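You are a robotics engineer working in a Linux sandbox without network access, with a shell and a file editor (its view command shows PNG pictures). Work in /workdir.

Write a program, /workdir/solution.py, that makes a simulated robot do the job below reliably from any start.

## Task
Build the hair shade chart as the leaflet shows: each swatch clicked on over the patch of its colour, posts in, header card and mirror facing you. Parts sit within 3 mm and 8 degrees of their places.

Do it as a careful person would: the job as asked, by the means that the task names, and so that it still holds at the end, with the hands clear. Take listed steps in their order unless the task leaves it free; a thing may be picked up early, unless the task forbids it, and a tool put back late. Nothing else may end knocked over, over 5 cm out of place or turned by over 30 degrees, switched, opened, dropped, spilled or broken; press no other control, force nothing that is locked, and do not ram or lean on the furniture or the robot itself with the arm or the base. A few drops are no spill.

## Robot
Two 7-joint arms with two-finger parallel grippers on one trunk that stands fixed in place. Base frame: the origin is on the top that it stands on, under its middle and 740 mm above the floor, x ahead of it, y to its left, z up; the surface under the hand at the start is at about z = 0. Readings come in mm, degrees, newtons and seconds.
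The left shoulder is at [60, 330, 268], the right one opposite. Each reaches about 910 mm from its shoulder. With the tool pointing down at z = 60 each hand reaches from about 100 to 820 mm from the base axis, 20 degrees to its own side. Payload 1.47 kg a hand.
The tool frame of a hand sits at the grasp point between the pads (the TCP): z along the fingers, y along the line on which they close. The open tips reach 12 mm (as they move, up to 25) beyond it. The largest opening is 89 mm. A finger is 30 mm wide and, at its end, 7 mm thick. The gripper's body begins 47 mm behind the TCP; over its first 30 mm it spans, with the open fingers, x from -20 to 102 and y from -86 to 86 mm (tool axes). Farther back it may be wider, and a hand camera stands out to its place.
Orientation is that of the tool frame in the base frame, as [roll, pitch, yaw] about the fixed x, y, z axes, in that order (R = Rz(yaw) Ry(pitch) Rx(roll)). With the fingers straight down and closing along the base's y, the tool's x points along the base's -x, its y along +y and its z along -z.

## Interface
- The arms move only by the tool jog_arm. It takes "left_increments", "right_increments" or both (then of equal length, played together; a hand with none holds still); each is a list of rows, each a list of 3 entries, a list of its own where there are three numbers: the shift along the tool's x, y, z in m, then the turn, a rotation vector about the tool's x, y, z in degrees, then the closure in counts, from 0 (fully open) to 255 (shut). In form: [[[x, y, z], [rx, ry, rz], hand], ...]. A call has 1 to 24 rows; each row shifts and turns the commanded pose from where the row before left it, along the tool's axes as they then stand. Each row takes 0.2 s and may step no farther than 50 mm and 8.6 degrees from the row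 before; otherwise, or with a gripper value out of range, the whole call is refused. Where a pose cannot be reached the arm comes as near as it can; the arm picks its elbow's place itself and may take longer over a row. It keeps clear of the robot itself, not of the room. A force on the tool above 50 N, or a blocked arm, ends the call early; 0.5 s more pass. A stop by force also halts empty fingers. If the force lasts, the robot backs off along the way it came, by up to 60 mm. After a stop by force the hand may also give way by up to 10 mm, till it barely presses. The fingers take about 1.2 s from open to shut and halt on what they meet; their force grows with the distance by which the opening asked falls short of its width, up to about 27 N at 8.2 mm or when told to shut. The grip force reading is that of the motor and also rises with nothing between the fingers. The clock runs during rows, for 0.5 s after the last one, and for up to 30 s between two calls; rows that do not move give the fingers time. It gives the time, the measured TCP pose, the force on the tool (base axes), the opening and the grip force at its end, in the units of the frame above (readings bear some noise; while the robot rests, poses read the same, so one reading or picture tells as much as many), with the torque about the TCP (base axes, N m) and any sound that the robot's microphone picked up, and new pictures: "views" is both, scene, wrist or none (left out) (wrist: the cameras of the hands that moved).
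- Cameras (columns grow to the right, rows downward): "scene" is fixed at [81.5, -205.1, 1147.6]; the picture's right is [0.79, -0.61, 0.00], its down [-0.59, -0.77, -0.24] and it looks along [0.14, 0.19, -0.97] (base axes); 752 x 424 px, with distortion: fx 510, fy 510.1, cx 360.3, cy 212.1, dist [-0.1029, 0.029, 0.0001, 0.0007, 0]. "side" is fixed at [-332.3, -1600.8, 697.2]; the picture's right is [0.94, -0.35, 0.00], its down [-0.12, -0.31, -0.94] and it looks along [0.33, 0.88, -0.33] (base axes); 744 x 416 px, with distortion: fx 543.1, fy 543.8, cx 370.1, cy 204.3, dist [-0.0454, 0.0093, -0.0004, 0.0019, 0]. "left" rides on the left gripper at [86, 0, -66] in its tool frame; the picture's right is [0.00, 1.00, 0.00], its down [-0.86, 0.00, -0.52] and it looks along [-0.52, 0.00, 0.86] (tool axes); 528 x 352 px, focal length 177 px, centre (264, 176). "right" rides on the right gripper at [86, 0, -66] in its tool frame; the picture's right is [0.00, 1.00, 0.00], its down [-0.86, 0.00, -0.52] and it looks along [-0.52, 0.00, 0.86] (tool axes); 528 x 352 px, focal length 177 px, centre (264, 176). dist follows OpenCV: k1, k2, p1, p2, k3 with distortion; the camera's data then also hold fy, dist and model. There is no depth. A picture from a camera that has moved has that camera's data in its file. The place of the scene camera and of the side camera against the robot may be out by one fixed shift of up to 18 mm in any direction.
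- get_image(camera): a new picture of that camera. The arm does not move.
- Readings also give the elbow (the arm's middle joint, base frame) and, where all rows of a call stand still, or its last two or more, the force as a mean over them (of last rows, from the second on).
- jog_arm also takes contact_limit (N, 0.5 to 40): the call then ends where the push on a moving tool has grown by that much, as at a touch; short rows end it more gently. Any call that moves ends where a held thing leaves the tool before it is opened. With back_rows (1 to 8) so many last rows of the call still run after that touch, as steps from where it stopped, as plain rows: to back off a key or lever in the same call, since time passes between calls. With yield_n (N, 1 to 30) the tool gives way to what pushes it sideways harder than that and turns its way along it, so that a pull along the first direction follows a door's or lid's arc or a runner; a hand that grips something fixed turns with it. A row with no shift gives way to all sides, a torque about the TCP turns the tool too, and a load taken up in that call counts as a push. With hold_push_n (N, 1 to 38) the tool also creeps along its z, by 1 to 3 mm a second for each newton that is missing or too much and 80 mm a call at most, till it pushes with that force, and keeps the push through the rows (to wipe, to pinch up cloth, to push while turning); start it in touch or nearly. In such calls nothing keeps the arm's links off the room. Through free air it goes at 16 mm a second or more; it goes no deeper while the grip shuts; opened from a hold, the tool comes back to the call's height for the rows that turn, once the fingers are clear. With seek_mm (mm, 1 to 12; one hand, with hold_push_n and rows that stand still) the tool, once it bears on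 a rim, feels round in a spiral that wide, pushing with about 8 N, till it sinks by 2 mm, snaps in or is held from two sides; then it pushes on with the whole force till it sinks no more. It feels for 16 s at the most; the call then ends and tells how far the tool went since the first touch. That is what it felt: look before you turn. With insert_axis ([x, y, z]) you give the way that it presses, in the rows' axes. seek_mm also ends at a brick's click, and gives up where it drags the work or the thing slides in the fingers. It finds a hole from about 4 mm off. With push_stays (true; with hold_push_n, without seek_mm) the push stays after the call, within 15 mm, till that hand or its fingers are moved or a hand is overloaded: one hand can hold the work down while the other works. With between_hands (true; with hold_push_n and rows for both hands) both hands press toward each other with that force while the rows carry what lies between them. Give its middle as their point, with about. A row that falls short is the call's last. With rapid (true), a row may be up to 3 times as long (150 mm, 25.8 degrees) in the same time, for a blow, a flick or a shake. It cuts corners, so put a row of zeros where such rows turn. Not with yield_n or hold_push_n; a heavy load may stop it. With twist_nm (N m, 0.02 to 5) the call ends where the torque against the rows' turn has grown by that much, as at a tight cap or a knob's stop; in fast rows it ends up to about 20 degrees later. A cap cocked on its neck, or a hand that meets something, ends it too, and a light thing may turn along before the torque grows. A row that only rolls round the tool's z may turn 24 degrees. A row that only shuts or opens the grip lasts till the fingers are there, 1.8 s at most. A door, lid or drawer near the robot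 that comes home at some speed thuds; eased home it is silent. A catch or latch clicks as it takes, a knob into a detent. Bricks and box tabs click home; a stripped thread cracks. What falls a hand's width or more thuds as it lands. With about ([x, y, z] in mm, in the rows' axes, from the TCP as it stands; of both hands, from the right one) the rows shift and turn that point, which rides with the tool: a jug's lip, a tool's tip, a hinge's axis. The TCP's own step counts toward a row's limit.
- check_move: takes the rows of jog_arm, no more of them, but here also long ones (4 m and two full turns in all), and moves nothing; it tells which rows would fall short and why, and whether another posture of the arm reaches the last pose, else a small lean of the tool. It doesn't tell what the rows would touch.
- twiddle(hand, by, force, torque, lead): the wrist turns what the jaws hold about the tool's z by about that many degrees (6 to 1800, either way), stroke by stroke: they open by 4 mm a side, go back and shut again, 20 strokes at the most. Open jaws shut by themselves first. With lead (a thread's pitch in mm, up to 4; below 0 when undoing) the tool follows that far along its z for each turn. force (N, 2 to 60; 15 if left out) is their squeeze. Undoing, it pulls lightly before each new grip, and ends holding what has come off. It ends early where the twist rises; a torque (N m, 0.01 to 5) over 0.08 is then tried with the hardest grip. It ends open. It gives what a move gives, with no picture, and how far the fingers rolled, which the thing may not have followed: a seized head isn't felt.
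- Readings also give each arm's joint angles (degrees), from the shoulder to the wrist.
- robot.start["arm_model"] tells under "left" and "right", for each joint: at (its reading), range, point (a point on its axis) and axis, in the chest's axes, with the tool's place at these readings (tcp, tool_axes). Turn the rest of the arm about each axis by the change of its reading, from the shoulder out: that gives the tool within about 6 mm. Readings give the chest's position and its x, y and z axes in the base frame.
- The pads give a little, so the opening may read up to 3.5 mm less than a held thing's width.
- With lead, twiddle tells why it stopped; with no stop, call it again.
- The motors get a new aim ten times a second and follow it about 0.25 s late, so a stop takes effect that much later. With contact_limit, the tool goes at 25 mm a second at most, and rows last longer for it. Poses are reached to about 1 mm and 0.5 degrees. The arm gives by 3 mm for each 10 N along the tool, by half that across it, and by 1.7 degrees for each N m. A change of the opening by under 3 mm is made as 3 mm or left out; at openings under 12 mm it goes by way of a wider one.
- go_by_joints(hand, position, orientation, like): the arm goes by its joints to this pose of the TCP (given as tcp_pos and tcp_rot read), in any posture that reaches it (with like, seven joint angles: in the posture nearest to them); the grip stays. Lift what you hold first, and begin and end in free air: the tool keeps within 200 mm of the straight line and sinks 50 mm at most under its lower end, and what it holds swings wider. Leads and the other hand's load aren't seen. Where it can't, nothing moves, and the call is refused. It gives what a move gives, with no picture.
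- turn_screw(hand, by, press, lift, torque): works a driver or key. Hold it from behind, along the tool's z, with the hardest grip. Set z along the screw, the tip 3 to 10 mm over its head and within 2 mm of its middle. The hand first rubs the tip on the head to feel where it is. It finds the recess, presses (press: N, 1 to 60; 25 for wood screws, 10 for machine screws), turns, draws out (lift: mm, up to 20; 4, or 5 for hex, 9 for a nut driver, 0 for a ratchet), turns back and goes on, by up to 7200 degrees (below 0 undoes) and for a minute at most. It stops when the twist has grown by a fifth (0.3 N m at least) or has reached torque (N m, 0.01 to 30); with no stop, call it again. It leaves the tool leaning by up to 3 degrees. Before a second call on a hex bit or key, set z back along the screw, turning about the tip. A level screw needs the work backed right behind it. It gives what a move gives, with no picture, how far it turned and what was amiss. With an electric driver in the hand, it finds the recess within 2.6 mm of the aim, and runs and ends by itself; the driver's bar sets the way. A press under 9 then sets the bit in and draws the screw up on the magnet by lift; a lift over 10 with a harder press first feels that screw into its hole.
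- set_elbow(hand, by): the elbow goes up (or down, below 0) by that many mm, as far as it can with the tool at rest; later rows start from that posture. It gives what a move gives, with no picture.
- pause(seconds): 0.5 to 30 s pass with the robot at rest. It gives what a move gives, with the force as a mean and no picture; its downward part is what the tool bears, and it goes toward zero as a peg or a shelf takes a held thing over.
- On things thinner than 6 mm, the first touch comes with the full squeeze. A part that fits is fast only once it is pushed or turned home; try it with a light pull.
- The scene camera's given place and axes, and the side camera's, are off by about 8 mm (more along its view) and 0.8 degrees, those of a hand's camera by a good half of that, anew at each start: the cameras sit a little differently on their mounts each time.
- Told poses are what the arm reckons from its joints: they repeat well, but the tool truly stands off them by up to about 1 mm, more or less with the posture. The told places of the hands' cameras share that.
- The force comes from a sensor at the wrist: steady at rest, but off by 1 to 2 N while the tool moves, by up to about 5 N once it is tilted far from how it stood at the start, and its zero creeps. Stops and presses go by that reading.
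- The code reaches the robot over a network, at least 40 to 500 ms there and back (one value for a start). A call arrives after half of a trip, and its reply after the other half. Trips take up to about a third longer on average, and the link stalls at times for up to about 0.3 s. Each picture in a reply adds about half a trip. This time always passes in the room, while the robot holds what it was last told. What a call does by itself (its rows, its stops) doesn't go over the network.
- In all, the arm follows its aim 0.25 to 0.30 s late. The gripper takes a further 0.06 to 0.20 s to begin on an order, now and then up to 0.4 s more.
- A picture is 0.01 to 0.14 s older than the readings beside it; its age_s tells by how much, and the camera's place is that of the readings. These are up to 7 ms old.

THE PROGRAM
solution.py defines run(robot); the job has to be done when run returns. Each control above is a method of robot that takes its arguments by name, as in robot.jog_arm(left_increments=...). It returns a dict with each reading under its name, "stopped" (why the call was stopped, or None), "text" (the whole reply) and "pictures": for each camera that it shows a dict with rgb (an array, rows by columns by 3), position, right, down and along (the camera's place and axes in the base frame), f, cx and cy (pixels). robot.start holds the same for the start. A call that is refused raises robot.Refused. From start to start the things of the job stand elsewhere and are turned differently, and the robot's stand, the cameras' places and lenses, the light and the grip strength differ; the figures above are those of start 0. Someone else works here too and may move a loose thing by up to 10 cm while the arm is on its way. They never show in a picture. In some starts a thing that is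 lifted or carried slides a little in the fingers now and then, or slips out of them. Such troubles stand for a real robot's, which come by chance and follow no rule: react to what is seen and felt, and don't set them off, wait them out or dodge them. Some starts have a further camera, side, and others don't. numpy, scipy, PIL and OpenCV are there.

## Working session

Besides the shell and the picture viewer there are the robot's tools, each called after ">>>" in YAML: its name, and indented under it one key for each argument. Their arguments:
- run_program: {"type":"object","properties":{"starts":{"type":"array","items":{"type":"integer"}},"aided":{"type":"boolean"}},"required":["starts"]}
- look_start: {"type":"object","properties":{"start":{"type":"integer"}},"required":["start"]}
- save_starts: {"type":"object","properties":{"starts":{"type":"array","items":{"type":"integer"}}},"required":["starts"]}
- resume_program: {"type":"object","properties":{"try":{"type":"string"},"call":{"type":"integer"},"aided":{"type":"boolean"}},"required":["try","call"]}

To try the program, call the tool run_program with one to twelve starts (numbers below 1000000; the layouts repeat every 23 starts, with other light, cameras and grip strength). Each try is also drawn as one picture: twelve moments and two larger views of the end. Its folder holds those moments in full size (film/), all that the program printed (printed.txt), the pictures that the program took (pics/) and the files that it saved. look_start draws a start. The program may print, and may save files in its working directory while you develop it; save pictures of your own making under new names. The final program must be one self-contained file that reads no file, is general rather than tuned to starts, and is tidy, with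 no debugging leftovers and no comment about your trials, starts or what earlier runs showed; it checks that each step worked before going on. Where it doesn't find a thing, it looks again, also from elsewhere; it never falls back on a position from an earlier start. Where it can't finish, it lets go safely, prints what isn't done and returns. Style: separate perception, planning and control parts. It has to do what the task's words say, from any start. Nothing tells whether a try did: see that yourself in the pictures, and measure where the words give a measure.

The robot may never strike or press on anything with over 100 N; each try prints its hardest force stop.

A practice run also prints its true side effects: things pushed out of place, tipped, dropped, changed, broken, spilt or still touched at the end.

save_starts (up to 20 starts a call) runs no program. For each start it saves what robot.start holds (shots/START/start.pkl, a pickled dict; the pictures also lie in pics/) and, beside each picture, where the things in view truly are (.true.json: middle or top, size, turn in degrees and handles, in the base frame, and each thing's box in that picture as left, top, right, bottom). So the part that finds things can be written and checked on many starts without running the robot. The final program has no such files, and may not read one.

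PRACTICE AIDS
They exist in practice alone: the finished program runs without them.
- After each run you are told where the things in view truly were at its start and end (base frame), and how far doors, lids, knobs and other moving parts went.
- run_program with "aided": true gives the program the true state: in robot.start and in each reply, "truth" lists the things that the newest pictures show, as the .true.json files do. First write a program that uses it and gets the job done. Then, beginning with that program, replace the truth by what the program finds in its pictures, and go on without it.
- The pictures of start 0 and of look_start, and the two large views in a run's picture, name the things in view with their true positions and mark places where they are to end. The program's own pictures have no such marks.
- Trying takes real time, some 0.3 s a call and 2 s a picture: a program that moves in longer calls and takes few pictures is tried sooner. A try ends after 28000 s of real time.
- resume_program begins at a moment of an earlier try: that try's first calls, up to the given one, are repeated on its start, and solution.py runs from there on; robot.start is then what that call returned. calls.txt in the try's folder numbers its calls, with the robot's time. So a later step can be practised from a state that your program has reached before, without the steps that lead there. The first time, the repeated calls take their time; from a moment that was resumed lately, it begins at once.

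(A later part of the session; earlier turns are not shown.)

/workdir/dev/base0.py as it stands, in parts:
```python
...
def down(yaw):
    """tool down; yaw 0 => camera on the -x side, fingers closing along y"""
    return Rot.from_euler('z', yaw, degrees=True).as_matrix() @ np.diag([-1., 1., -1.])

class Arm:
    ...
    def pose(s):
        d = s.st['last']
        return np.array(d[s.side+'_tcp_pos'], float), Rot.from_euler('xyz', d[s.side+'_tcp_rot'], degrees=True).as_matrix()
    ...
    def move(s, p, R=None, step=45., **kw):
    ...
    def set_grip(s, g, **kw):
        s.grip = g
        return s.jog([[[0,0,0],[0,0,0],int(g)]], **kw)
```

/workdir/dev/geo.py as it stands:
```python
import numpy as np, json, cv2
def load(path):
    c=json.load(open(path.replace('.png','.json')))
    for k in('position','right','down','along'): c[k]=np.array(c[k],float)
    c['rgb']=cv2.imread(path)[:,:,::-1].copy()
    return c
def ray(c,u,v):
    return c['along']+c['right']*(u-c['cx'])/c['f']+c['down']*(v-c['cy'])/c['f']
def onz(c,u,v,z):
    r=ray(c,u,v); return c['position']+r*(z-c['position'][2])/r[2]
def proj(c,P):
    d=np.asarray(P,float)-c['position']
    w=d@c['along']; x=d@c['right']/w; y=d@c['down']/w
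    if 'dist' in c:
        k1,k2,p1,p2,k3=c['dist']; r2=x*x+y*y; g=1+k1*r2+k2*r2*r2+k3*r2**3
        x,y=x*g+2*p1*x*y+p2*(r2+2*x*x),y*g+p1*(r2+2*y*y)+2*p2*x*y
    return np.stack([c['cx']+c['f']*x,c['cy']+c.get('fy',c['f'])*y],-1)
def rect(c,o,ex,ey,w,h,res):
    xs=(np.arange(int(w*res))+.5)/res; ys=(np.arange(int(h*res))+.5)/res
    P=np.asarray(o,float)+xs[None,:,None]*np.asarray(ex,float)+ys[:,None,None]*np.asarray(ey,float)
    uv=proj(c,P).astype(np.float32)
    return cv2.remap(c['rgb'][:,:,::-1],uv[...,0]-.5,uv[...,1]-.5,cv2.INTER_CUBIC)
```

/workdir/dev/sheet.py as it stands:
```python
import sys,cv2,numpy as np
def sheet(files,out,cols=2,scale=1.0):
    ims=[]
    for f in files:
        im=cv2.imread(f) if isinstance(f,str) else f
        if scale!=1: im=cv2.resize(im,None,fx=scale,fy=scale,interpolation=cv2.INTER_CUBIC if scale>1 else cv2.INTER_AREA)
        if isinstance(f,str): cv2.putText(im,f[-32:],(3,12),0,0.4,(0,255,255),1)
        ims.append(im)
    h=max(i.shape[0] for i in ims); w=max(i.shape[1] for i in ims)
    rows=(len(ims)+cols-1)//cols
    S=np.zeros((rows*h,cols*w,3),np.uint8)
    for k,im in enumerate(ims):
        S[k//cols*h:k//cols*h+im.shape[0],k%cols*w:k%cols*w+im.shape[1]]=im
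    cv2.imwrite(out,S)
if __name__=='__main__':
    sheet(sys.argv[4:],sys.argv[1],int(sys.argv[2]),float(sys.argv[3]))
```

View /workdir/v/a.png

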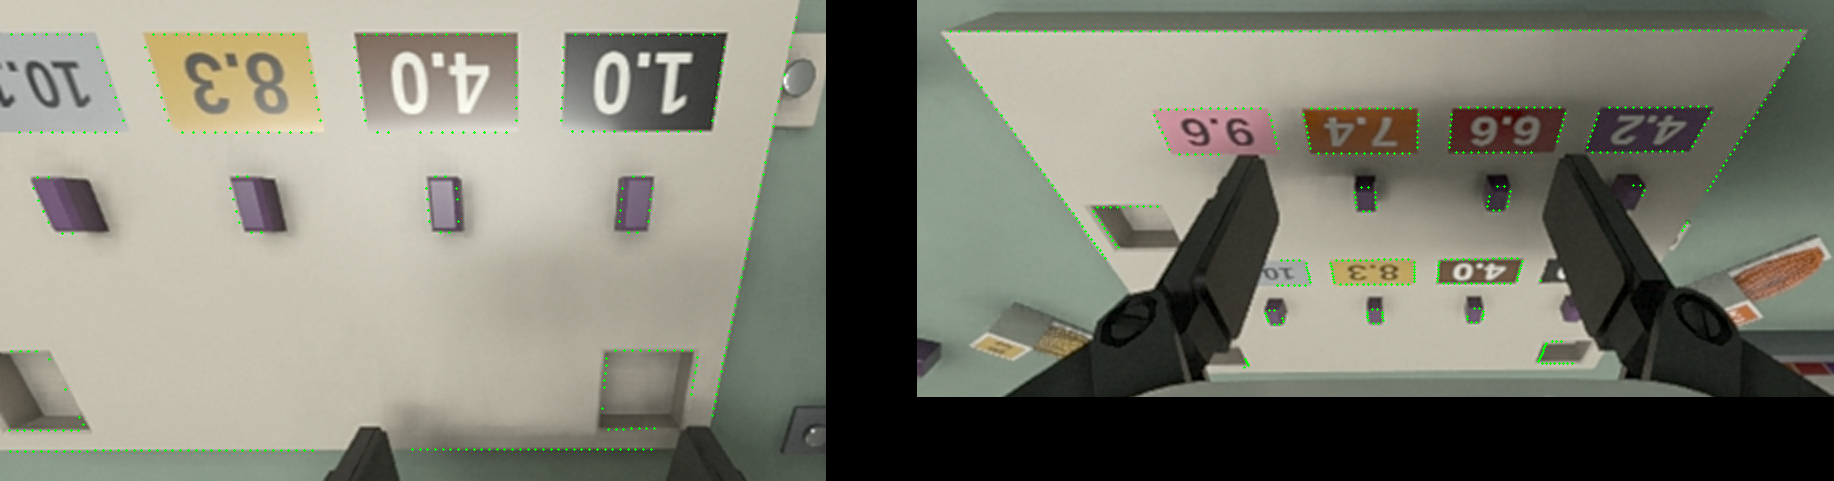

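```bash
cd /workdir; cat > dev/kin0.py <<'E'
import numpy as np
from scipy.spatial.transform import Rotation as Rot
class Kin:
    def __init__(s,start,side):
        m=start['arm_model'][side]; C=np.array(start['chest axes']).T; o=np.array(start['chest position'])
        s.p=np.array(m['point'])@C.T+o; s.a=np.array(m['axis'])@C.T; s.a/=np.linalg.norm(s.a,axis=1)[:,None]
        s.q0=np.array(m['at']); s.lim=np.array(m['range'])
        s.T0=np.eye(4); s.T0[:3,3]=C@m['tcp']+o; s.T0[:3,:3]=C@np.array(m['tool_axes']).T
    def fk(s,q):
        T=np.eye(4); Ts=[]
        for i in range(7):
            M=np.eye(4); M[:3,:3]=Rot.from_rotvec(s.a[i]*(q[i]-s.q0[i]),degrees=True).as_matrix(); M[:3,3]=s.p[i]-M[:3,:3]@s.p[i]
            T=T@M; Ts.append(T)
        P=np.array([t[:3,:3]@p+t[:3,3] for t,p in zip(Ts,s.p)]); A=np.array([t[:3,:3]@a for t,a in zip(Ts,s.a)])
        return T@s.T0,P,A
    def jac(s,q):
        T,P,A=s.fk(q); return T,np.vstack([np.cross(A,T[:3,3]-P).T,A.T*200])
    def ik(s,p,R,q,rest=None):
        q=np.array(q,float)
        for _ in range(60):
            T,J=s.jac(q); e=np.r_[p-T[:3,3],Rot.from_matrix(R@T[:3,:3].T).as_rotvec()*200]
            Ji=J.T@np.linalg.inv(J@J.T+25*np.eye(6)); d=np.degrees(Ji@e)
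            if rest is not None: d+=(np.eye(7)-Ji@J)@(np.array([0,0,-q[2]*.8,0,0,0,0]))
            q=np.clip(q+d*min(1,20/np.abs(d).max()),s.lim[:,0]+3,s.lim[:,1]-3)
            if np.abs(d).max()<.01: break
        return q,np.linalg.norm(e)
E
python3 - <<'E'
import sys,pickle,re; sys.path.insert(0,'dev')
from kin0 import *
np.set_printoptions(suppress=True,precision=2,linewidth=150)
for st in (0,5):
  d=pickle.load(open(f'shots/{st}/start.pkl','rb'))
  for side in('left','right'):
    K=Kin(d,side); T,P,A=K.fk(np.zeros(7)); print(side); print(np.c_[P,A]); print(T[:3])
d=pickle.load(open('shots/0/start.pkl','rb')); E=[]
for l in open('runs/005_start0/printed.txt'):
    m=re.match(r'(\w+) move \[(.*?)\] err \[(.*?)\].*None \[(.*)\]',l)
    if m:
        K=Kin(d,m[1]); p=np.array(m[2].split(),float)+np.array(m[3].split(),float); q=np.array(m[4].split(','),float)
        E.append(K.fk(q)[0][:3,3]-p)
print(np.abs(E).max(0))
E
```

```text
left
[[  59.87  330.12  268.      0.      0.     -1.  ]
 [  59.87  330.12  268.     -0.      1.      0.  ]
 [  59.88  330.1   561.08   -0.     -0.     -1.  ]
 [ 112.37  330.19  561.04   -0.      1.     -0.  ]
 [  34.87  330.16  903.58   -0.     -0.     -1.  ]
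 [  34.87  330.16  903.58   -0.      1.     -0.  ]
 [ -41.05  330.15 1000.63   -0.     -0.     -1.  ]]
[[  -1.      0.      0.    -41.  ]
 [  -0.     -1.      0.    330.16]
 [   0.      0.      1.   1150.43]]
right
[[  60.13 -329.88  268.      0.      0.      1.  ]
 [  60.13 -329.88  268.     -0.      1.      0.  ]
 [  60.16 -329.86  561.02   -0.      0.      1.  ]
 [ 112.68 -329.9   561.03   -0.      1.     -0.  ]
 [  35.2  -329.89  903.48    0.      0.      1.  ]
 [  35.2  -329.89  903.48   -0.      1.     -0.  ]
 [ -40.82 -329.9  1000.49    0.      0.      1.  ]]
[[  -1.      0.      0.    -40.75]
 [  -0.     -1.      0.   -329.86]
 [   0.      0.      1.   1150.29]]
left
[[  60.17  329.89  268.      0.      0.     -1.  ]
 [  60.17  329.89  268.      0.      1.     -0.  ]
 [  60.15  329.89  561.04    0.     -0.     -1.  ]
 [ 112.61  329.87  561.02    0.      1.      0.  ]
 [  35.11  329.89  903.56    0.      0.     -1.  ]
 [  35.11  329.89  903.56    0.      1.      0.  ]
 [ -40.92  329.81 1000.56   -0.      0.     -1.  ]]
[[  -1.     -0.      0.    -40.98]
 [   0.     -1.     -0.    329.74]
 [   0.     -0.      1.   1150.36]]
right
[[  60.03 -330.11  268.      0.      0.      1.  ]
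 [  60.03 -330.11  268.      0.      1.      0.  ]
 [  60.08 -330.11  561.05   -0.     -0.      1.  ]
 [ 112.53 -330.08  561.07    0.      1.      0.  ]
 [  35.07 -330.07  903.56    0.     -0.      1.  ]
 [  35.07 -330.07  903.56    0.      1.      0.  ]
 [ -40.91 -330.11 1000.54    0.     -0.      1.  ]]
[[  -1.     -0.      0.    -40.88]
 [   0.     -1.     -0.   -330.18]
 [   0.     -0.      1.   1150.34]]
[0.68 0.98 0.57]
```

```bash
cd /workdir; cat dev/base0.py dev/kin0.py > dev/ex.py; cat >> dev/ex.py <<'E'
np.set_printoptions(suppress=True,precision=1,linewidth=200)
def tool(yaw,tilt=0,roll=0):
    return Rot.from_euler('z', yaw, degrees=True).as_matrix() @ Rot.from_euler('y', -tilt, degrees=True).as_matrix() @ down(0) @ Rot.from_euler('z', roll, degrees=True).as_matrix()
def goto(A,p,R,quiet=False):
    p=np.array(p,float); K=Kin(A.r.start,A.side); best=None
    sg=np.sign(K.fk(np.zeros(7))[2][0][2]); w=p-R[:,2]*247-K.p[0]
    for j7 in(-120,0,120):
        q,e=K.ik(p,R,[sg*np.degrees(np.arctan2(w[1],w[0])),0,0,120,0,60,j7],rest=True)
        c=e+abs(q[2])*.02+abs(q[4])*.01
        if best is None or c<best[0]: best=(c,q,e)
    t=A.st['last']['clock']
    try: d=A.r.go_by_joints(hand=A.side,position=p.tolist(),orientation=Rot.from_matrix(R).as_euler('xyz',degrees=True).tolist(),like=best[1].tolist())
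    except A.r.Refused as e: print('REFUSED',p,best[1],e); return False
    A.st['last']=d
    if not quiet: print(A.side,'goto',p,best[1],round(best[2],1),'->',d[A.side+'_joint angles'],'err',A.pose()[0]-p,'dt',round(d['clock']-t,1),d['stopped'])
    return True
def camat(A,cam,R,quiet=True):
    if goto(A,np.array(cam)-R@np.array([86,0,-66.]),R,quiet): A.r.get_image(camera=A.side)
def view(A, target, yaw, back, z, tilt=0):
    camat(A,[target[0]-back*np.cos(np.radians(yaw)), target[1]-back*np.sin(np.radians(yaw)), z],tool(yaw,tilt))
E
cat dev/ex.py > solution.py; cat >> solution.py <<'E'
def run(robot):
    st = {'last': robot.start}
    L = Arm(robot, 'left', st); Rr = Arm(robot, 'right', st)
    goto(L,[330,450,250],tool(0)); print(st['last']['text'])
    goto(Rr,[330,-450,300],tool(0))
    import io,contextlib
    for g in (255,210,180,150,100,50,0):
      with contextlib.redirect_stdout(io.StringIO()):
        L.move([330,480,45],down(0)); d=L.set_grip(g)
        d=L.move([330,480,5],down(0),step=2,contact_limit=2)
        d2=robot.pause(seconds=0.5)
      print('touch',g,d['left_gripper_width'],d['left_tcp_pos'],d['left_force'],d2['left_tcp_pos'],d2['left_force'],d['stopped'])
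    L.move([330,450,300],down(0))
    for roll in (0,90):
        goto(Rr,[330,-450,350],tool(0))
        goto(L,[400,0,230],tool(-90,90,roll))
        for g in (0,150):
            L.set_grip(g)
            camat(Rr,[380,60,520],tool(0,-20))
        robot.get_image(camera='scene'); robot.get_image(camera='side')
    goto(Rr,[330,-450,350],tool(0))
    goto(L,[330,450,300],tool(0))
    robot.get_image(camera='scene'); robot.get_image(camera='side')
    camat(Rr,[250,-100,250],tool(120,30),False)
    camat(Rr,[400,50,250],tool(140,30),False)
    camat(Rr,[380,-20,300],tool(180,20),False)
    goto(Rr,[300,0,200],tool(0)); Rr.set_grip(150)
    r=robot.check_move(right_increments=[[[0.02,0.025,0.01],[0,0,0],150]]*14); print(r)
    goto(Rr,[330,-450,350],tool(0)); Rr.set_grip(0)
    post=(461,-350)
    for yaw,back,z,tilt in [(56,0,205,-5),(56,70,195,0),(56,150,195,0),(146,70,195,0),(101,90,195,0),(-124,60,195,0),(-79,90,195,0),(-34,0,195,0)]:
        view(Rr,post,yaw,back,z,tilt)
    m=(589,-289)
    for yaw,back,z,tilt in [(111,60,195,0),(111,130,195,0),(66,100,195,0),(156,100,195,0),(-159,100,195,0),(-159,20,195,0)]:
        view(Rr,m,yaw,back,z,tilt)
    for yaw,back,z,tilt in [(0,60,300,0),(90,60,300,0),(180,60,300,0),(-90,60,300,0),(0,20,200,0)]:
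        view(Rr,(335,-10),yaw,back,z,tilt)
E
```

```text
(no output)
```

>>> run_program:
  starts: [0]

```text
start 0: the program ran to its end; ended at 166 s after 100 calls; force stops 0; side effects: none; picture: runs/006_start0/film.png
truly, at the start (base frame, mm): grooved post middle [225.0, -215.0, 52.0], turned -11.0 degrees; grooved post middle [461.0, -350.0, 52.0], turned -124.0 degrees; header card middle [465.0, 310.0, 47.0], turned -90.0 degrees; small mirror middle [589.0, -289.0, 47.0], turned 21.0 degrees; black hair swatch middle [472.0, -456.0, 9.0], turned -130.0 degrees; brown hair swatch middle [329.0, 352.0, 9.0], turned -166.0 degrees; gold hair swatch middle [441.0, -236.0, 9.0], turned 128.0 degrees; silver hair swatch middle [88.0, 68.0, 9.0], turned -16.0 degrees; purple hair swatch middle [266.0, -268.0, 9.0], turned 89.0 degrees; red hair swatch middle [70.0, 209.0, 9.0], turned 39.0 degrees; orange hair swatch middle [377.0, 209.0, 9.0], turned -136.0 degrees; pink hair swatch middle [300.0, -369.0, 9.0], turned 99.0 degrees; leaflet middle [652.0, 20.0, 133.0], turned -93.0 degrees; sealed tint gloves carton middle [680.0, -550.0, 45.0], turned -82.0 degrees
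truly, at the end (base frame, mm): grooved post middle [225.0, -215.0, 52.0], turned -11.0 degrees; grooved post middle [461.0, -350.0, 52.0], turned -124.0 degrees; header card middle [465.0, 310.0, 47.0], turned -90.0 degrees; small mirror middle [589.0, -289.0, 47.0], turned 21.0 degrees; black hair swatch middle [472.0, -456.0, 9.0], turned -130.0 degrees; brown hair swatch middle [329.0, 352.0, 9.0], turned -166.0 degrees; gold hair swatch middle [441.0, -236.0, 9.0], turned 128.0 degrees; silver hair swatch middle [88.0, 68.0, 9.0], turned -16.0 degrees; purple hair swatch middle [266.0, -268.0, 9.0], turned 89.0 degrees; red hair swatch middle [70.0, 209.0, 9.0], turned 39.0 degrees; orange hair swatch middle [377.0, 209.0, 9.0], turned -136.0 degrees; pink hair swatch middle [300.0, -369.0, 9.0], turned 99.0 degrees; leaflet middle [652.0, 20.0, 133.0], turned -93.0 degrees
path("solution.py")["run"](Robot())
left goto [400.   0. 230.] [ 15.4   4.9  -0.  145.3 103.4  82.5  28.9] 0.0 -> [7.2, 5.0, 8.3, 145.5, 103.4, 81.9, 28.6] err [-0.2 -0.5  0.1] dt 3.4 None
REFUSED [438.2  60.  428.6] [  37.    32.4    5.8   40.7   10.7  120.5 -133.6] it found no way there; nothing moved
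REFUSED [438.2  60.  428.6] [  37.    32.4    5.8   40.7   10.7  120.5 -133.6] it found no way there; nothing moved
right goto [ 330. -450.  350.] [-24.1 -35.4   0.  128.4   0.   87.  156. ] 0.0 -> [-26.1, -35.3, 1.5, 128.3, 0.8, 87.0, 155.2] err [ 0.  -0.4  0. ] dt 1.8 None
left goto [400.   0. 230.] [ 15.4   4.9  -0.  145.3 103.4  82.5 -61.1] 0.0 -> [7.7, 4.9, 7.8, 145.5, 103.4, 81.9, -61.6] err [-0.1 -0.1  0.4] dt 2.7 None
REFUSED [438.2  60.  428.6] [  37.    32.4    5.8   40.7   10.7  120.5 -133.6] it found no way there; nothing moved
REFUSED [438.2  60.  428.6] [  37.    32.4    5.8   40.7   10.7  120.5 -133.6] it found no way there; nothing moved
right goto [ 330. -450.  350.] [-24.1 -35.4   0.  128.4   0.   87.  156. ] 0.0 -> [-26.1, -35.3, 1.5, 128.3, 0.8, 87.0, 155.2] err [ 0.  -0.4  0. ] dt 1.8 None
left goto [330. 450. 300.] [-23.9 -36.4   0.  137.2   0.   79.2 156.1] 0.0 -> [-25.6, -36.4, 1.1, 137.2, 0.9, 79.1, 155.2] err [-0.2 -0.1  0.1] dt 5.2 None
right goto [196.3  -6.9 235.8] [ 52.4 -33.5  -0.  151.9  34.5  54.6  93.8] 0.0 -> [50.2, -33.6, 1.9, 151.9, 35.8, 55.2, 92.7] err [-0.3 -0.3 -0.6] dt 3.0 None
right goto [317.7 119.1 235.8] [ 48.2   8.9  -0.  108.6  32.8  67.3  73.9] 0.0 -> [49.9, 9.0, -1.8, 108.5, 33.0, 67.4, 73.9] err [ 0.2  0.5 -0.2] dt 2.1 None
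right goto [276.6 -20.  267.4] [ 46.1  -8.2  -0.  118.6  14.3  83.9  42.8] 0.0 -> [47.7, -8.2, -1.6, 118.7, 14.2, 83.8, 42.9] err [ 0.4 -0.3  0.2] dt 1.9 None
right goto [300.   0. 200.] [  54.    -9.9   -0.   132.4   -0.    57.5 -126. ] 0.0 -> [52.9, -9.8, 1.1, 132.4, 0.0, 57.4, -126.0] err [ 0.1 -0.1 -0.1] dt 4.5 None
{'stopped': None, 'text': 'right hand would fall short: row 8, 9, 10, 11, 12, 13, 14 (row 8: the arm would meet the other arm; short by 34.0 mm and 0.0 degrees; no clear posture reaches the last pose from here)', 'right hand would fall short': 'row 8, 9, 10, 11, 12, 13, 14 (row 8: the arm would meet the other arm; short by 34.0 mm and 0.0 degrees; no clear posture reaches the last pose from here)', 'pictures': {}}
right goto [ 330. -450.  350.] [-24.1 -35.4   0.  128.4   0.   87.  156. ] 0.0 -> [-26.8, -35.2, 2.1, 128.3, 1.0, 87.0, 155.0] err [ 0.5 -0.1 -0.3] dt 6.6 None
```

```bash
cd /workdir; head -40 runs/006_start0/printed.txt | cut -c1-260; ls runs/006_start0/pics/*.png | xargs -n1 basename | tr '\n' ' '; cat runs/006_start0/calls.txt | head -30
```

```text
left goto [330. 450. 250.] [-23.9 -35.9   0.  145.1   0.   70.8 156.1] 0.0 -> [-26.3, -36.0, 2.0, 145.1, 1.1, 70.8, 155.0] err [0.  0.2 0. ] dt 6.8 None
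clock: 6.8
left_tcp_pos: [330.0, 450.2, 250.0]
left_tcp_rot: [179.9, 0.0, -179.9]
left_force: [-0.1, 0.0, 0.2]
left_wrist_torque: [0.0, -0.01, 0.0]
left_gripper_width: 88.8
left_grip_force: 0.0
left_joint angles: [-26.3, -36.0, 2.0, 145.1, 1.1, 70.8, 155.0]
left_elbow: [-55.1, 271.0, 535.9]
right_tcp_pos: [418.8, -328.0, 263.2]
right_tcp_rot: [180.0, 0.0, -179.9]
right_force: [-0.1, 0.1, 0.0]
right_wrist_torque: [-0.02, -0.01, 0.0]
right_gripper_width: 88.8
right_grip_force: 0.0
right_joint angles: [67.6, -42.6, -52.2, 131.3, -32.9, 80.0, -149.5]
right_elbow: [32.0, -506.9, 505.1]
chest position: [0.0, 0.1, 268.0]
chest axes: [[1.0, 0.0, 0.0], [0.0, 1.0, 0.0], [0.0, 0.0, 1.0]]
right goto [ 330. -450.  300.] [-24.1 -36.4   0.  137.2   0.   79.2 156. ] 0.0 -> [-25.7, -36.4, 1.3, 137.2, 0.7, 79.2, 155.4] err [-0.1  0.   0.2] dt 6.9 None
touch 255 0.0 [330.1, 479.7, 24.5] [0.0, -0.1, 0.6] [330.0, 479.7, 24.5] [-0.1, -0.1, 0.3] stopped in row 12 (left hand): the force on the tool changed by as much as was asked; the commanded pose now lies on the row's line, as far along as the tool got
touch 210 16.0 [330.1, 479.7, 25.5] [-0.4, 0.0, 0.6] [330.1, 479.7, 25.5] [-0.2, 0.1, 0.4] stopped in row 12 (left hand): the force on the tool changed by as much as was asked; the commanded pose now lies on the row's line, as far along as the tool got
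touch 180 26.0 [330.0, 479.9, 25.4] [-0.2, -0.2, 0.9] [330.0, 479.9, 25.4] [-0.3, -0.1, 0.7] stopped in row 13 (left hand): the force on the tool changed by as much as was asked; the commanded pose now lies on the row's line, as far along as the tool got
touch 150 36.8 [329.9, 480.1, 24.7] [-0.5, -0.2, 0.6] [329.9, 480.1, 24.7] [-0.4, -0.2, 0.5] stopped in row 12 (left hand): the force on the tool changed by as much as was asked; the commanded pose now lies on the row's line, as far along as the tool got
touch 100 54.0 [329.6, 480.0, 22.5] [-0.3, 0.0, 0.8] [329.6, 480.0, 22.5] [-0.3, 0.0, 0.4] stopped in row 14 (left hand): the force on the tool changed by as much as was asked; the commanded pose now lies on the row's line, as far along as the tool got
touch 50 72.0 [329.9, 480.2, 18.4] [0.3, 0.4, 0.6] [329.9, 480.2, 18.5] [0.3, 0.1, 0.8] stopped in row 15 (left hand): the force on the tool changed by as much as was asked; the commanded pose now lies on the row's line, as far along as the tool got
touch 0 88.8 [330.4, 479.8, 12.7] [-0.6, -0.1, 1.1] [330.5, 479.9, 12.7] [-0.4, 0.0, 0.4] stopped in row 19 (left hand): the force on the tool changed by as much as was asked; the commanded pose now lies on the row's line, as far along as the tool got
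left move [330. 450. 300.] err [-0.6  0.2 -0.8] [ 0.1 -0.1  0. ] F [0.0, 0.1, 0.0] None [-28.2, -36.7, 3.2, 137.5, 1.9, 79.0, 154.0]
right goto [ 330. -450.  350.] [-24.1 -35.4   0.  128.4   0.   87.  156. ] 0.0 -> [-26.1, -35.4, 1.5, 128.3, 0.8, 87.0, 155.2] err [ 0.  -0.3  0.5] dt 1.1 None
left goto [400.   0. 230.] [ 15.4   4.9  -0.  145.3 103.4  82.5  28.9] 0.0 -> [7.2, 5.0, 8.3, 145.5, 103.4, 81.9, 28.6] err [-0.2 -0.5  0.1] dt 3.4 None
REFUSED [438.2  60.  428.6] [  37.    32.4    5.8   40.7   10.7  120.5 -133.6] it found no way there; nothing moved
REFUSED [438.2  60.  428.6] [  37.    32.4    5.8   40.7   10.7  120.5 -133.6] it found no way there; nothing moved
right goto [ 330. -450.  350.] [-24.1 -35.4   0.  128.4   0.   87.  156. ] 0.0 -> [-26.1, -35.3, 1.5, 128.3, 0.8, 87.0, 155.2] err [ 0.  -0.4  0. ] dt 1.8 None
left goto [400.   0. 230.] [ 15.4   4.9  -0.  145.3 103.4  82.5 -61.1] 0.0 -> [7.7, 4.9, 7.8, 145.5, 103.4, 81.9, -61.6] err [-0.1 -0.1  0.4] dt 2.7 None
REFUSED [438.2  60.  428.6] [  37.    32.4    5.8   40.7   10.7  120.5 -133.6] it found no way there; nothing moved
REFUSED [438.2  60.  428.6] [  37.    32.4    5.8   40.7   10.7  120.5 -133.6] it found no way there; nothing moved
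right goto [ 330. -450.  350.] [-24.1 -35.4   0.  128.4   0.   87.  156. ] 0.0 -> [-26.1, -35.3, 1.5, 128.3, 0.8, 87.0, 155.2] err [ 0.  -0.4  0. ] dt 1.8 None
000_left.png 000_right.png 000_scene.png 000_side.png 048_scene.png 049_side.png 057_scene.png 058_side.png 062_scene.png 063_side.png 065_right.png 067_right.png 070_right.png 079_right.png 082_right.png 084_right.png 086_right.png 089_right.png 091_right.png 093_right.png 096_right.png 098_right.png 101_right.png 103_right.png 105_right.png 108_right.png 110_right.png 112_right.png 115_right.png 117_right.png 119_right.png 122_right.png 1 6.8 s go_by_joints
2 13.7 s go_by_joints
3 15.4 s jog_arm
4 17.6 s jog_arm
5 20.8 s jog_arm
6 22.0 s pause
7 23.0 s jog_arm
8 24.4 s jog_arm
9 27.4 s jog_arm
10 28.6 s pause
11 29.6 s jog_arm
12 30.7 s jog_arm
13 33.9 s jog_arm
14 35.1 s pause
15 36.1 s jog_arm
16 37.4 s jog_arm
17 40.5 s jog_arm
18 41.7 s pause
19 42.7 s jog_arm
20 44.0 s jog_arm
21 47.5 s jog_arm
22 48.6 s pause
23 49.8 s jog_arm
24 51.1 s jog_arm
25 54.9 s jog_arm
26 56.1 s pause
27 57.0 s jog_arm
28 58.4 s jog_arm
29 62.9 s jog_arm
30 64.1 s pause
```

```bash
cd /workdir
python3 - <<'E'
import sys,glob; sys.path.insert(0,'dev')
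from geo import *
from sheet import sheet
p='runs/006_start0/pics/'
a=cv2.resize(cv2.imread(p+'048_scene.png')[0:330,60:500],None,fx=1.8,fy=1.8,interpolation=cv2.INTER_CUBIC)
b=cv2.resize(cv2.imread(p+'057_scene.png')[0:330,60:500],None,fx=1.8,fy=1.8,interpolation=cv2.INTER_CUBIC)
sheet([a,b],'v/a.png',2,1)
sheet([cv2.imread(p+f'{n}_right.png')[::-1,::-1].copy() for n in('065','067','070')],'v/b.png',3,1.15)
E
```

```text
(no output)
```

View /workdir/v/a.png

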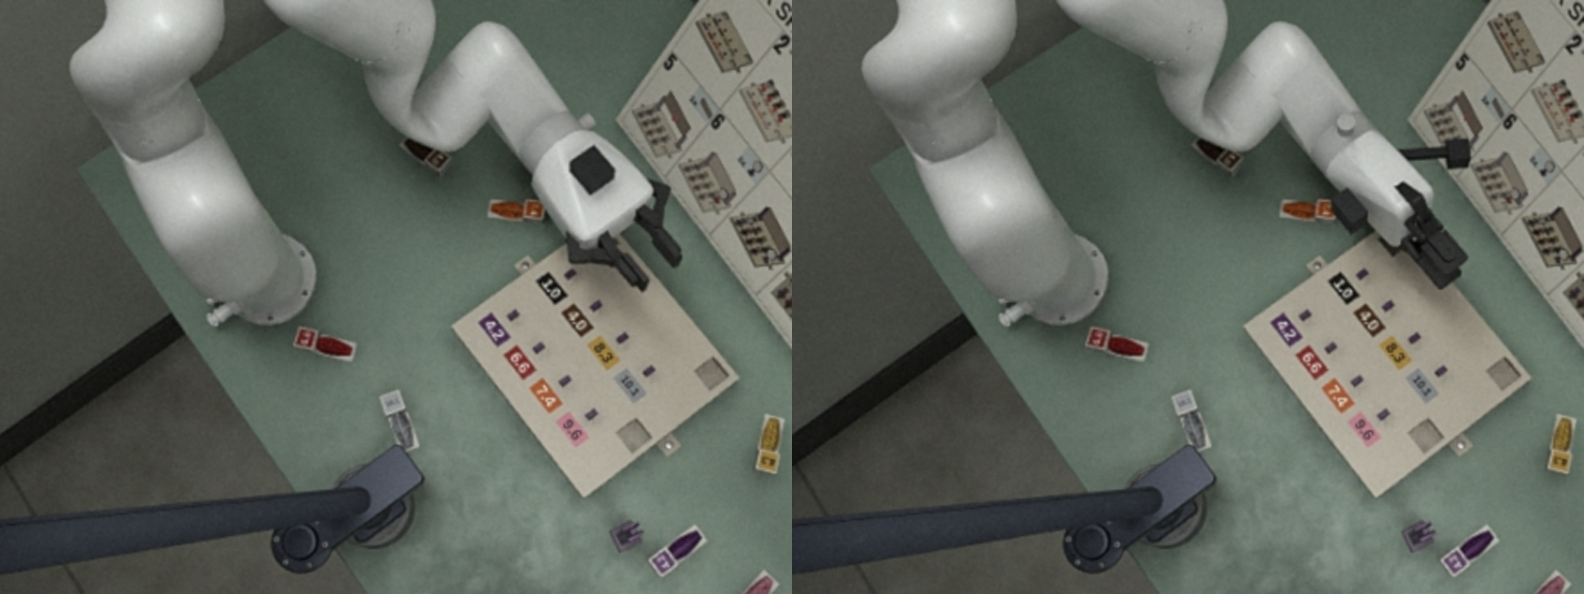

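View /workdir/v/b.png

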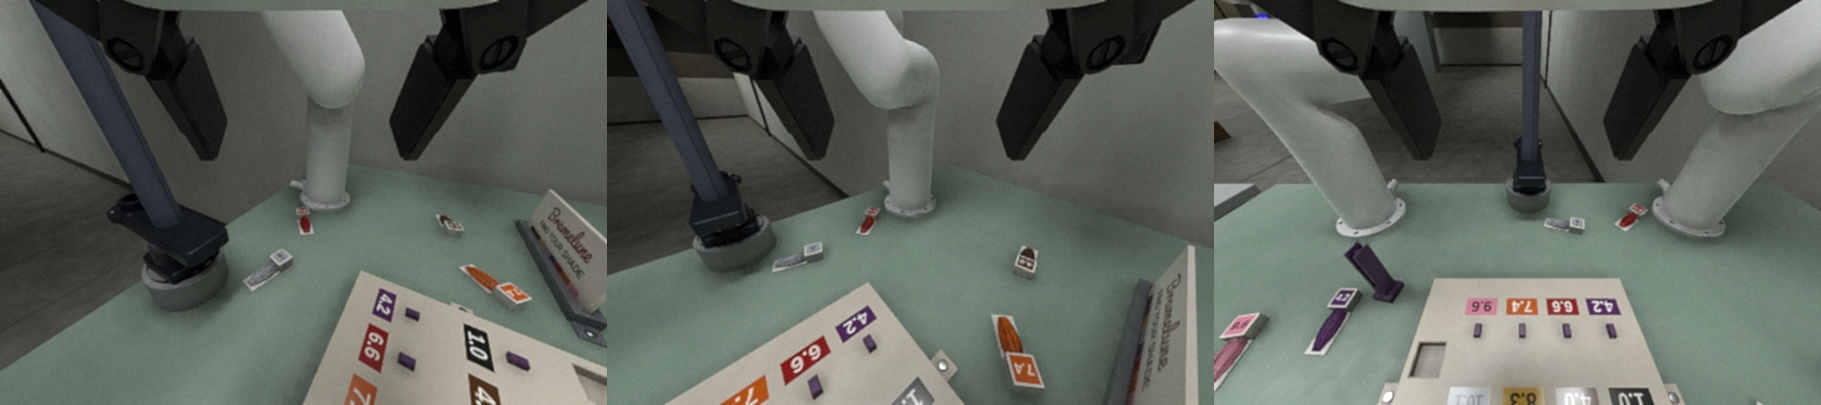

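```bash
cd /workdir; cat dev/ex.py > solution.py; cat >> solution.py <<'E'
def run(robot):
    st = {'last': robot.start}
    L = Arm(robot, 'left', st); Rr = Arm(robot, 'right', st)
    log=[]
    def snap():
        d=st['last']; log.append((d,robot.get_image(camera='scene')['pictures']['scene'],robot.get_image(camera='side')['pictures']['side']))
    goto(L,[330,450,300],tool(0))
    for roll in (0,90):
        goto(Rr,[250,20,450],tool(90,90,roll))
        for g in (0,140):
            Rr.set_grip(g); snap()
    goto(Rr,[300,-100,200],tool(90)); snap()
    goto(Rr,[500,-330,200],tool(90)); snap()
    goto(Rr,[500,-330,300],tool(0,60,90)); snap()
    goto(L,[350,0,200],tool(-90)); snap()
    goto(L,[330,450,300],tool(0))
    pickle.dump(log,open('arm.pkl','wb'))
    # self-collision probes
    for yaw in (0,90,180,-90):
        goto(Rr,[230,100,60+90],tool(yaw),True); Rr.set_grip(140); Rr.move([230,100,60],tool(yaw))
        p0,R0=Rr.pose()
        for name,tgt in (('base',[60,330,60]),('mast',[0,0,60])):
            v=np.array(tgt)-p0; n=np.linalg.norm(v); v/=n
            rows=[[(R0.T@v*(n-200)/1000).tolist(),[0,0,0],140]]+[[(R0.T@v*.008).tolist(),[0,0,0],140]]*23
            print(yaw,name,robot.check_move(right_increments=rows)['text'][-230:])
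        Rr.move([230,100,200],tool(yaw))
E
```

```text
(no output)
```

>>> run_program:
  starts: [0]

```text
start 0: the program ran to its end; ended at 72 s after 52 calls; force stops 0; side effects: none; picture: runs/007_start0/film.png
truly, at the start (base frame, mm): grooved post middle [225.0, -215.0, 52.0], turned -11.0 degrees; grooved post middle [461.0, -350.0, 52.0], turned -124.0 degrees; header card middle [465.0, 310.0, 47.0], turned -90.0 degrees; small mirror middle [589.0, -289.0, 47.0], turned 21.0 degrees; black hair swatch middle [472.0, -456.0, 9.0], turned -130.0 degrees; brown hair swatch middle [329.0, 352.0, 9.0], turned -166.0 degrees; gold hair swatch middle [441.0, -236.0, 9.0], turned 128.0 degrees; silver hair swatch middle [88.0, 68.0, 9.0], turned -16.0 degrees; purple hair swatch middle [266.0, -268.0, 9.0], turned 89.0 degrees; red hair swatch middle [70.0, 209.0, 9.0], turned 39.0 degrees; orange hair swatch middle [377.0, 209.0, 9.0], turned -136.0 degrees; pink hair swatch middle [300.0, -369.0, 9.0], turned 99.0 degrees; leaflet middle [652.0, 20.0, 133.0], turned -93.0 degrees; sealed tint gloves carton middle [680.0, -550.0, 45.0], turned -82.0 degrees
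truly, at the end (base frame, mm): grooved post middle [225.0, -215.0, 52.0], turned -11.0 degrees; grooved post middle [461.0, -350.0, 52.0], turned -124.0 degrees; header card middle [465.0, 310.0, 47.0], turned -90.0 degrees; small mirror middle [589.0, -289.0, 47.0], turned 21.0 degrees; black hair swatch middle [472.0, -456.0, 9.0], turned -130.0 degrees; brown hair swatch middle [329.0, 352.0, 9.0], turned -166.0 degrees; gold hair swatch middle [441.0, -236.0, 9.0], turned 128.0 degrees; silver hair swatch middle [88.0, 68.0, 9.0], turned -16.0 degrees; purple hair swatch middle [266.0, -268.0, 9.0], turned 89.0 degrees; red hair swatch middle [70.0, 209.0, 9.0], turned 39.0 degrees; orange hair swatch middle [377.0, 209.0, 9.0], turned -136.0 degrees; pink hair swatch middle [300.0, -369.0, 9.0], turned 99.0 degrees; leaflet middle [652.0, 20.0, 133.0], turned -93.0 degrees
hes the last pose from here)
0 mast right hand would fall short: row 17, 18, 19, 20, 21, 22, 23, 24 (row 17: the arm would meet the robot's body; short by 10.0 mm and 0.0 degrees; no clear posture reaches the last pose from here)
right move [230. 100. 200.] err [-1.6 -0.9 -0.6] [ 0.1 -0.5  0. ] F [0.1, 0.0, -0.3] None [57.0, 0.0, 11.8, 121.9, -0.5, 57.9, -111.0]
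right move [230. 100.  60.] err [ 0.4 -0.5 -0.5] [-0.   0.2  0.1] F [-0.2, 0.0, 0.2] None [57.8, 14.5, 10.4, 129.9, -4.1, 35.9, 161.2]
90 base ight hand would fall short: row 5, 6, 7, 8, 9, 10, 11, 12, 13, 14, 15, 16, 17, 18, 19, 20, 21, 22, 23, 24 (row 5: the arm would meet the other arm; short by 6.0 mm and 0.0 degrees; no clear posture reaches the last pose from here)
90 mast right hand would fall short: row 15, 16, 17, 18, 19, 20, 21, 22, 23, 24 (row 15: joint 7 at its end (1 is at the shoulder); short by 7.0 mm and 0.0 degrees; no clear posture reaches the last pose from here)
right move [230. 100. 200.] err [-0.9 -0.6 -0.2] [-0.1 -0.3  0. ] F [-0.6, 0.1, 0.0] None [56.8, 0.2, 11.9, 121.6, -0.5, 58.2, 158.9]
right move [230. 100.  60.] err [0.2 0.4 0.4] [ 0. -0.  0.] F [-0.2, 0.0, 0.0] None [65.3, 14.3, 3.1, 129.7, -1.2, 36.0, 69.3]
180 base ight hand would fall short: row 5, 6, 7, 8, 9, 10, 11, 12, 13, 14, 15, 16, 17, 18, 19, 20, 21, 22, 23, 24 (row 5: the arm would meet the other arm; short by 5.0 mm and 0.0 degrees; no clear posture reaches the last pose from here)
180 mast right hand would fall short: row 17, 18, 19, 20, 21, 22, 23, 24 (row 17: the arm would meet the robot's body; short by 3.0 mm and 0.0 degrees; no clear posture reaches the last pose from here)
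right move [230. 100. 200.] err [ 0.  -0.5  0.4] [ 0.1 -0.  -0.1] F [-0.1, 0.2, 0.0] None [64.0, 0.2, 4.4, 121.5, 0.0, 58.2, 68.5]
right move [230. 100.  60.] err [0.2 1.1 0.8] [-0.2  0.  -0. ] F [-0.5, 0.5, 0.0] None [66.4, 14.4, 2.0, 129.4, -0.9, 36.4, -20.9]
-90 base ight hand would fall short: row 5, 6, 7, 8, 9, 10, 11, 12, 13, 14, 15, 16, 17, 18, 19, 20, 21, 22, 23, 24 (row 5: the arm would meet the other arm; short by 5.0 mm and 0.0 degrees; no clear posture reaches the last pose from here)
-90 mast right hand would fall short: row 16, 17, 18, 19, 20, 21, 22, 23, 24 (row 16: the arm would meet the robot's body; short by 8.0 mm and 0.0 degrees; no clear posture reaches the last pose from here)
right move [230. 100. 200.] err [-0.2 -1.8 -0.5] [ 0.2 -0.2 -0. ] F [-0.1, 0.0, -0.3] None [64.9, -0.2, 3.5, 122.0, -0.1, 57.8, -21.5]
```

```bash
cd /workdir; python3 - <<'E'
import sys,pickle; sys.path.insert(0,'dev')
from geo import *
from sheet import sheet
from scipy.spatial.transform import Rotation as Rot
log=pickle.load(open('runs/007_start0/arm.pkl','rb'))
ims=[]
for k,(d,sc,sd) in enumerate(log[:4]):
    p=np.array(d['right_tcp_pos']); R=Rot.from_euler('xyz',d['right_tcp_rot'],degrees=True).as_matrix()
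    ax=R[:,1] if abs(R[2,1])<.5 else R[:,0]
    S=1.6
    im=rect(sc,p+R[:,2]*50-ax*150,ax,-R[:,2],300,380,S)
    for v in range(-140,150,20):
        x=int((v+150)*S); cv2.line(im,(x,0),(x,im.shape[0] if v==0 else 8),(0,255,255)); cv2.putText(im,str(v),(x-10,20),0,.3,(0,255,255))
    for v in range(-40,330,20):
        y=int((v+50)*S); cv2.line(im,(0,y),(8,y),(0,255,255)); cv2.putText(im,str(-v),(10,y+3),0,.3,(0,255,255))
        for u in range(-140,150,20): cv2.circle(im,(int((u+150)*S),y),1,(0,0,255),-1)
    ims.append(im)
sheet(ims,'v/a.png',4,1)
E
```

```text
(no output)
```

View /workdir/v/a.png

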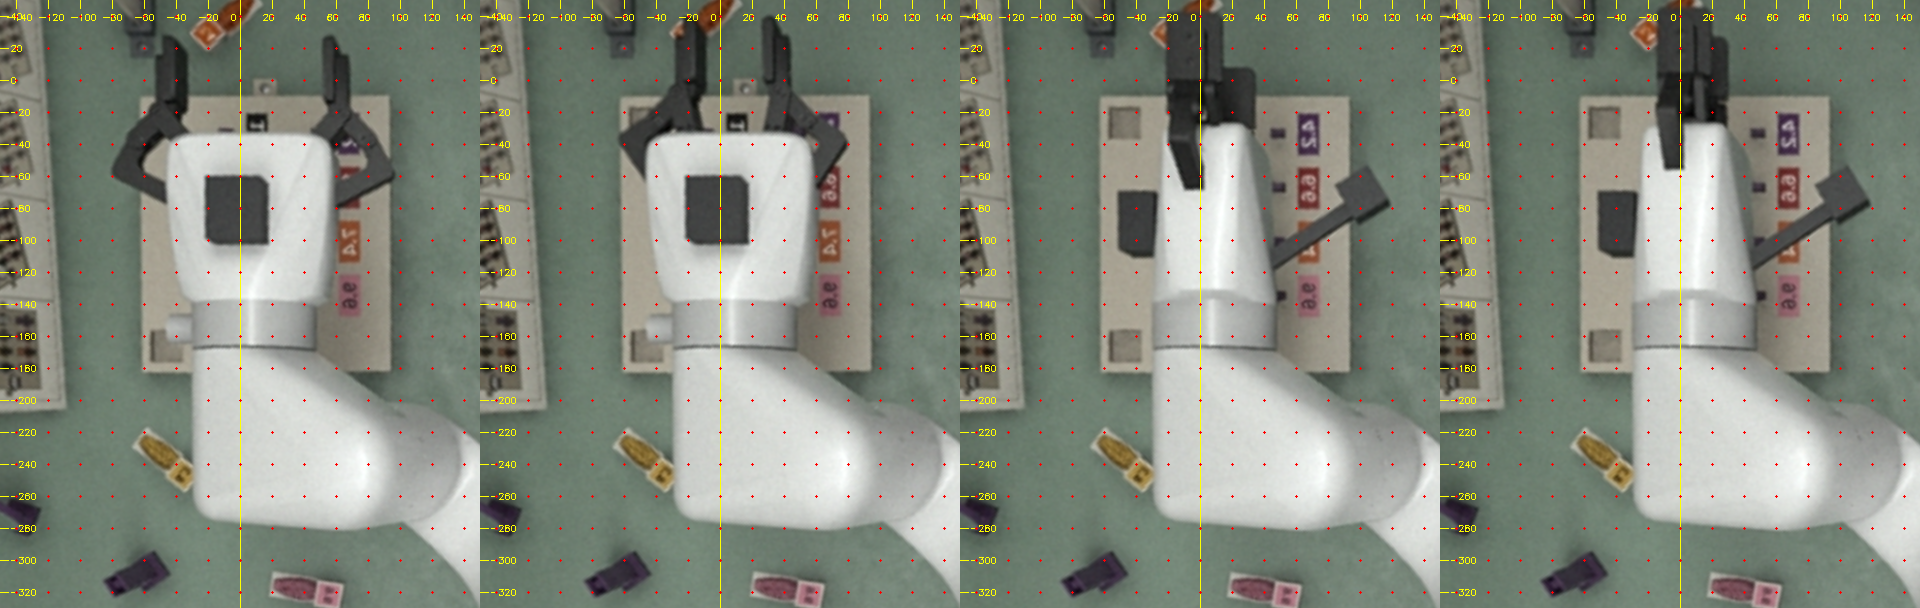

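```bash
cd /workdir; cat > dev/m_arm.py <<'E'
import sys,pickle; sys.path.insert(0,'dev')
from geo import *
from kin0 import *
from sheet import sheet
start=pickle.load(open('shots/0/start.pkl','rb'))
log=pickle.load(open('runs/007_start0/arm.pkl','rb'))
# link, a, b, r  (zero posture, from the foot of the right arm)
CAPS=[(0,(0,0,30),(0,0,200),47),(1,(0,0,200),(0,-15,268),49),(2,(0,0,268),(0,75,268),48),(2,(0,75,268),(0,0,420),48),
(3,(0,0,420),(52,0,561),45),(4,(52,0,561),(52,-85,561),45),(4,(52,-85,561),(-25,-10,680),42),(4,(-25,0,680),(-25,0,740),42),
(5,(-25,0,740),(-25,65,830),32),(5,(-25,65,830),(-25,65,903),38),(6,(-25,60,903),(-25,0,903),39),(6,(-25,0,903),(-101,0,908),39),(6,(-101,0,908),(-101,0,1000),39)]
def frames(K,q):
    def chain(q):
        T=np.eye(4); Ts=[T]
        for i in range(7):
            M=np.eye(4); M[:3,:3]=Rot.from_rotvec(K.a[i]*(q[i]-K.q0[i]),degrees=True).as_matrix(); M[:3,3]=K.p[i]-M[:3,:3]@K.p[i]
            T=T@M; Ts.append(T)
        return Ts
    return [a@np.linalg.inv(b) for a,b in zip(chain(q),chain(np.zeros(7)))]
def overlay(d,c,S,shift):
    im=cv2.resize(c['rgb'][:,:,::-1],None,fx=S,fy=S,interpolation=cv2.INTER_CUBIC)
    c=dict(c); c['position']=c['position']+shift
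    for side,sg in(('left',-1),('right',1)):
        K=Kin(start,side); F=frames(K,d[side+'_joint angles']); m=np.zeros(im.shape[:2],np.uint8)
        for l,a,b,r in CAPS:
            for t in np.linspace(0,1,12):
                p=(np.array(a)*(1-t)+np.array(b)*t)*[1,sg,1]+[60,-330*sg,0]; p=F[l][:3,:3]@p+F[l][:3,3]
                w=(p-c['position'])@c['along']; dirv=(p-c['position'])/np.linalg.norm(p-c['position'])
                e1=np.cross(dirv,[1,0,0]); e1/=np.linalg.norm(e1); e2=np.cross(dirv,e1); th=np.linspace(0,6.28,20)[:,None]
                cv2.fillPoly(m,[(proj(c,p+r*(np.cos(th)*e1+np.sin(th)*e2))*S).astype(np.int32)],1)
        cv2.drawContours(im,cv2.findContours(m,cv2.RETR_LIST,cv2.CHAIN_APPROX_NONE)[0],-1,(0,0,255),1)
    return im
if __name__=='__main__':
  ims=[]
  for k in(4,5,7):
    d,sc,sd=log[k]; ims+=[overlay(d,sc,1.2,np.array([9,-9,0])),overlay(d,sd,2,np.zeros(3))[20:530,360:1160]]
  sheet(ims,'v/a.png',2,1)
E
python3 dev/m_arm.py
```

```text
(no output)
```

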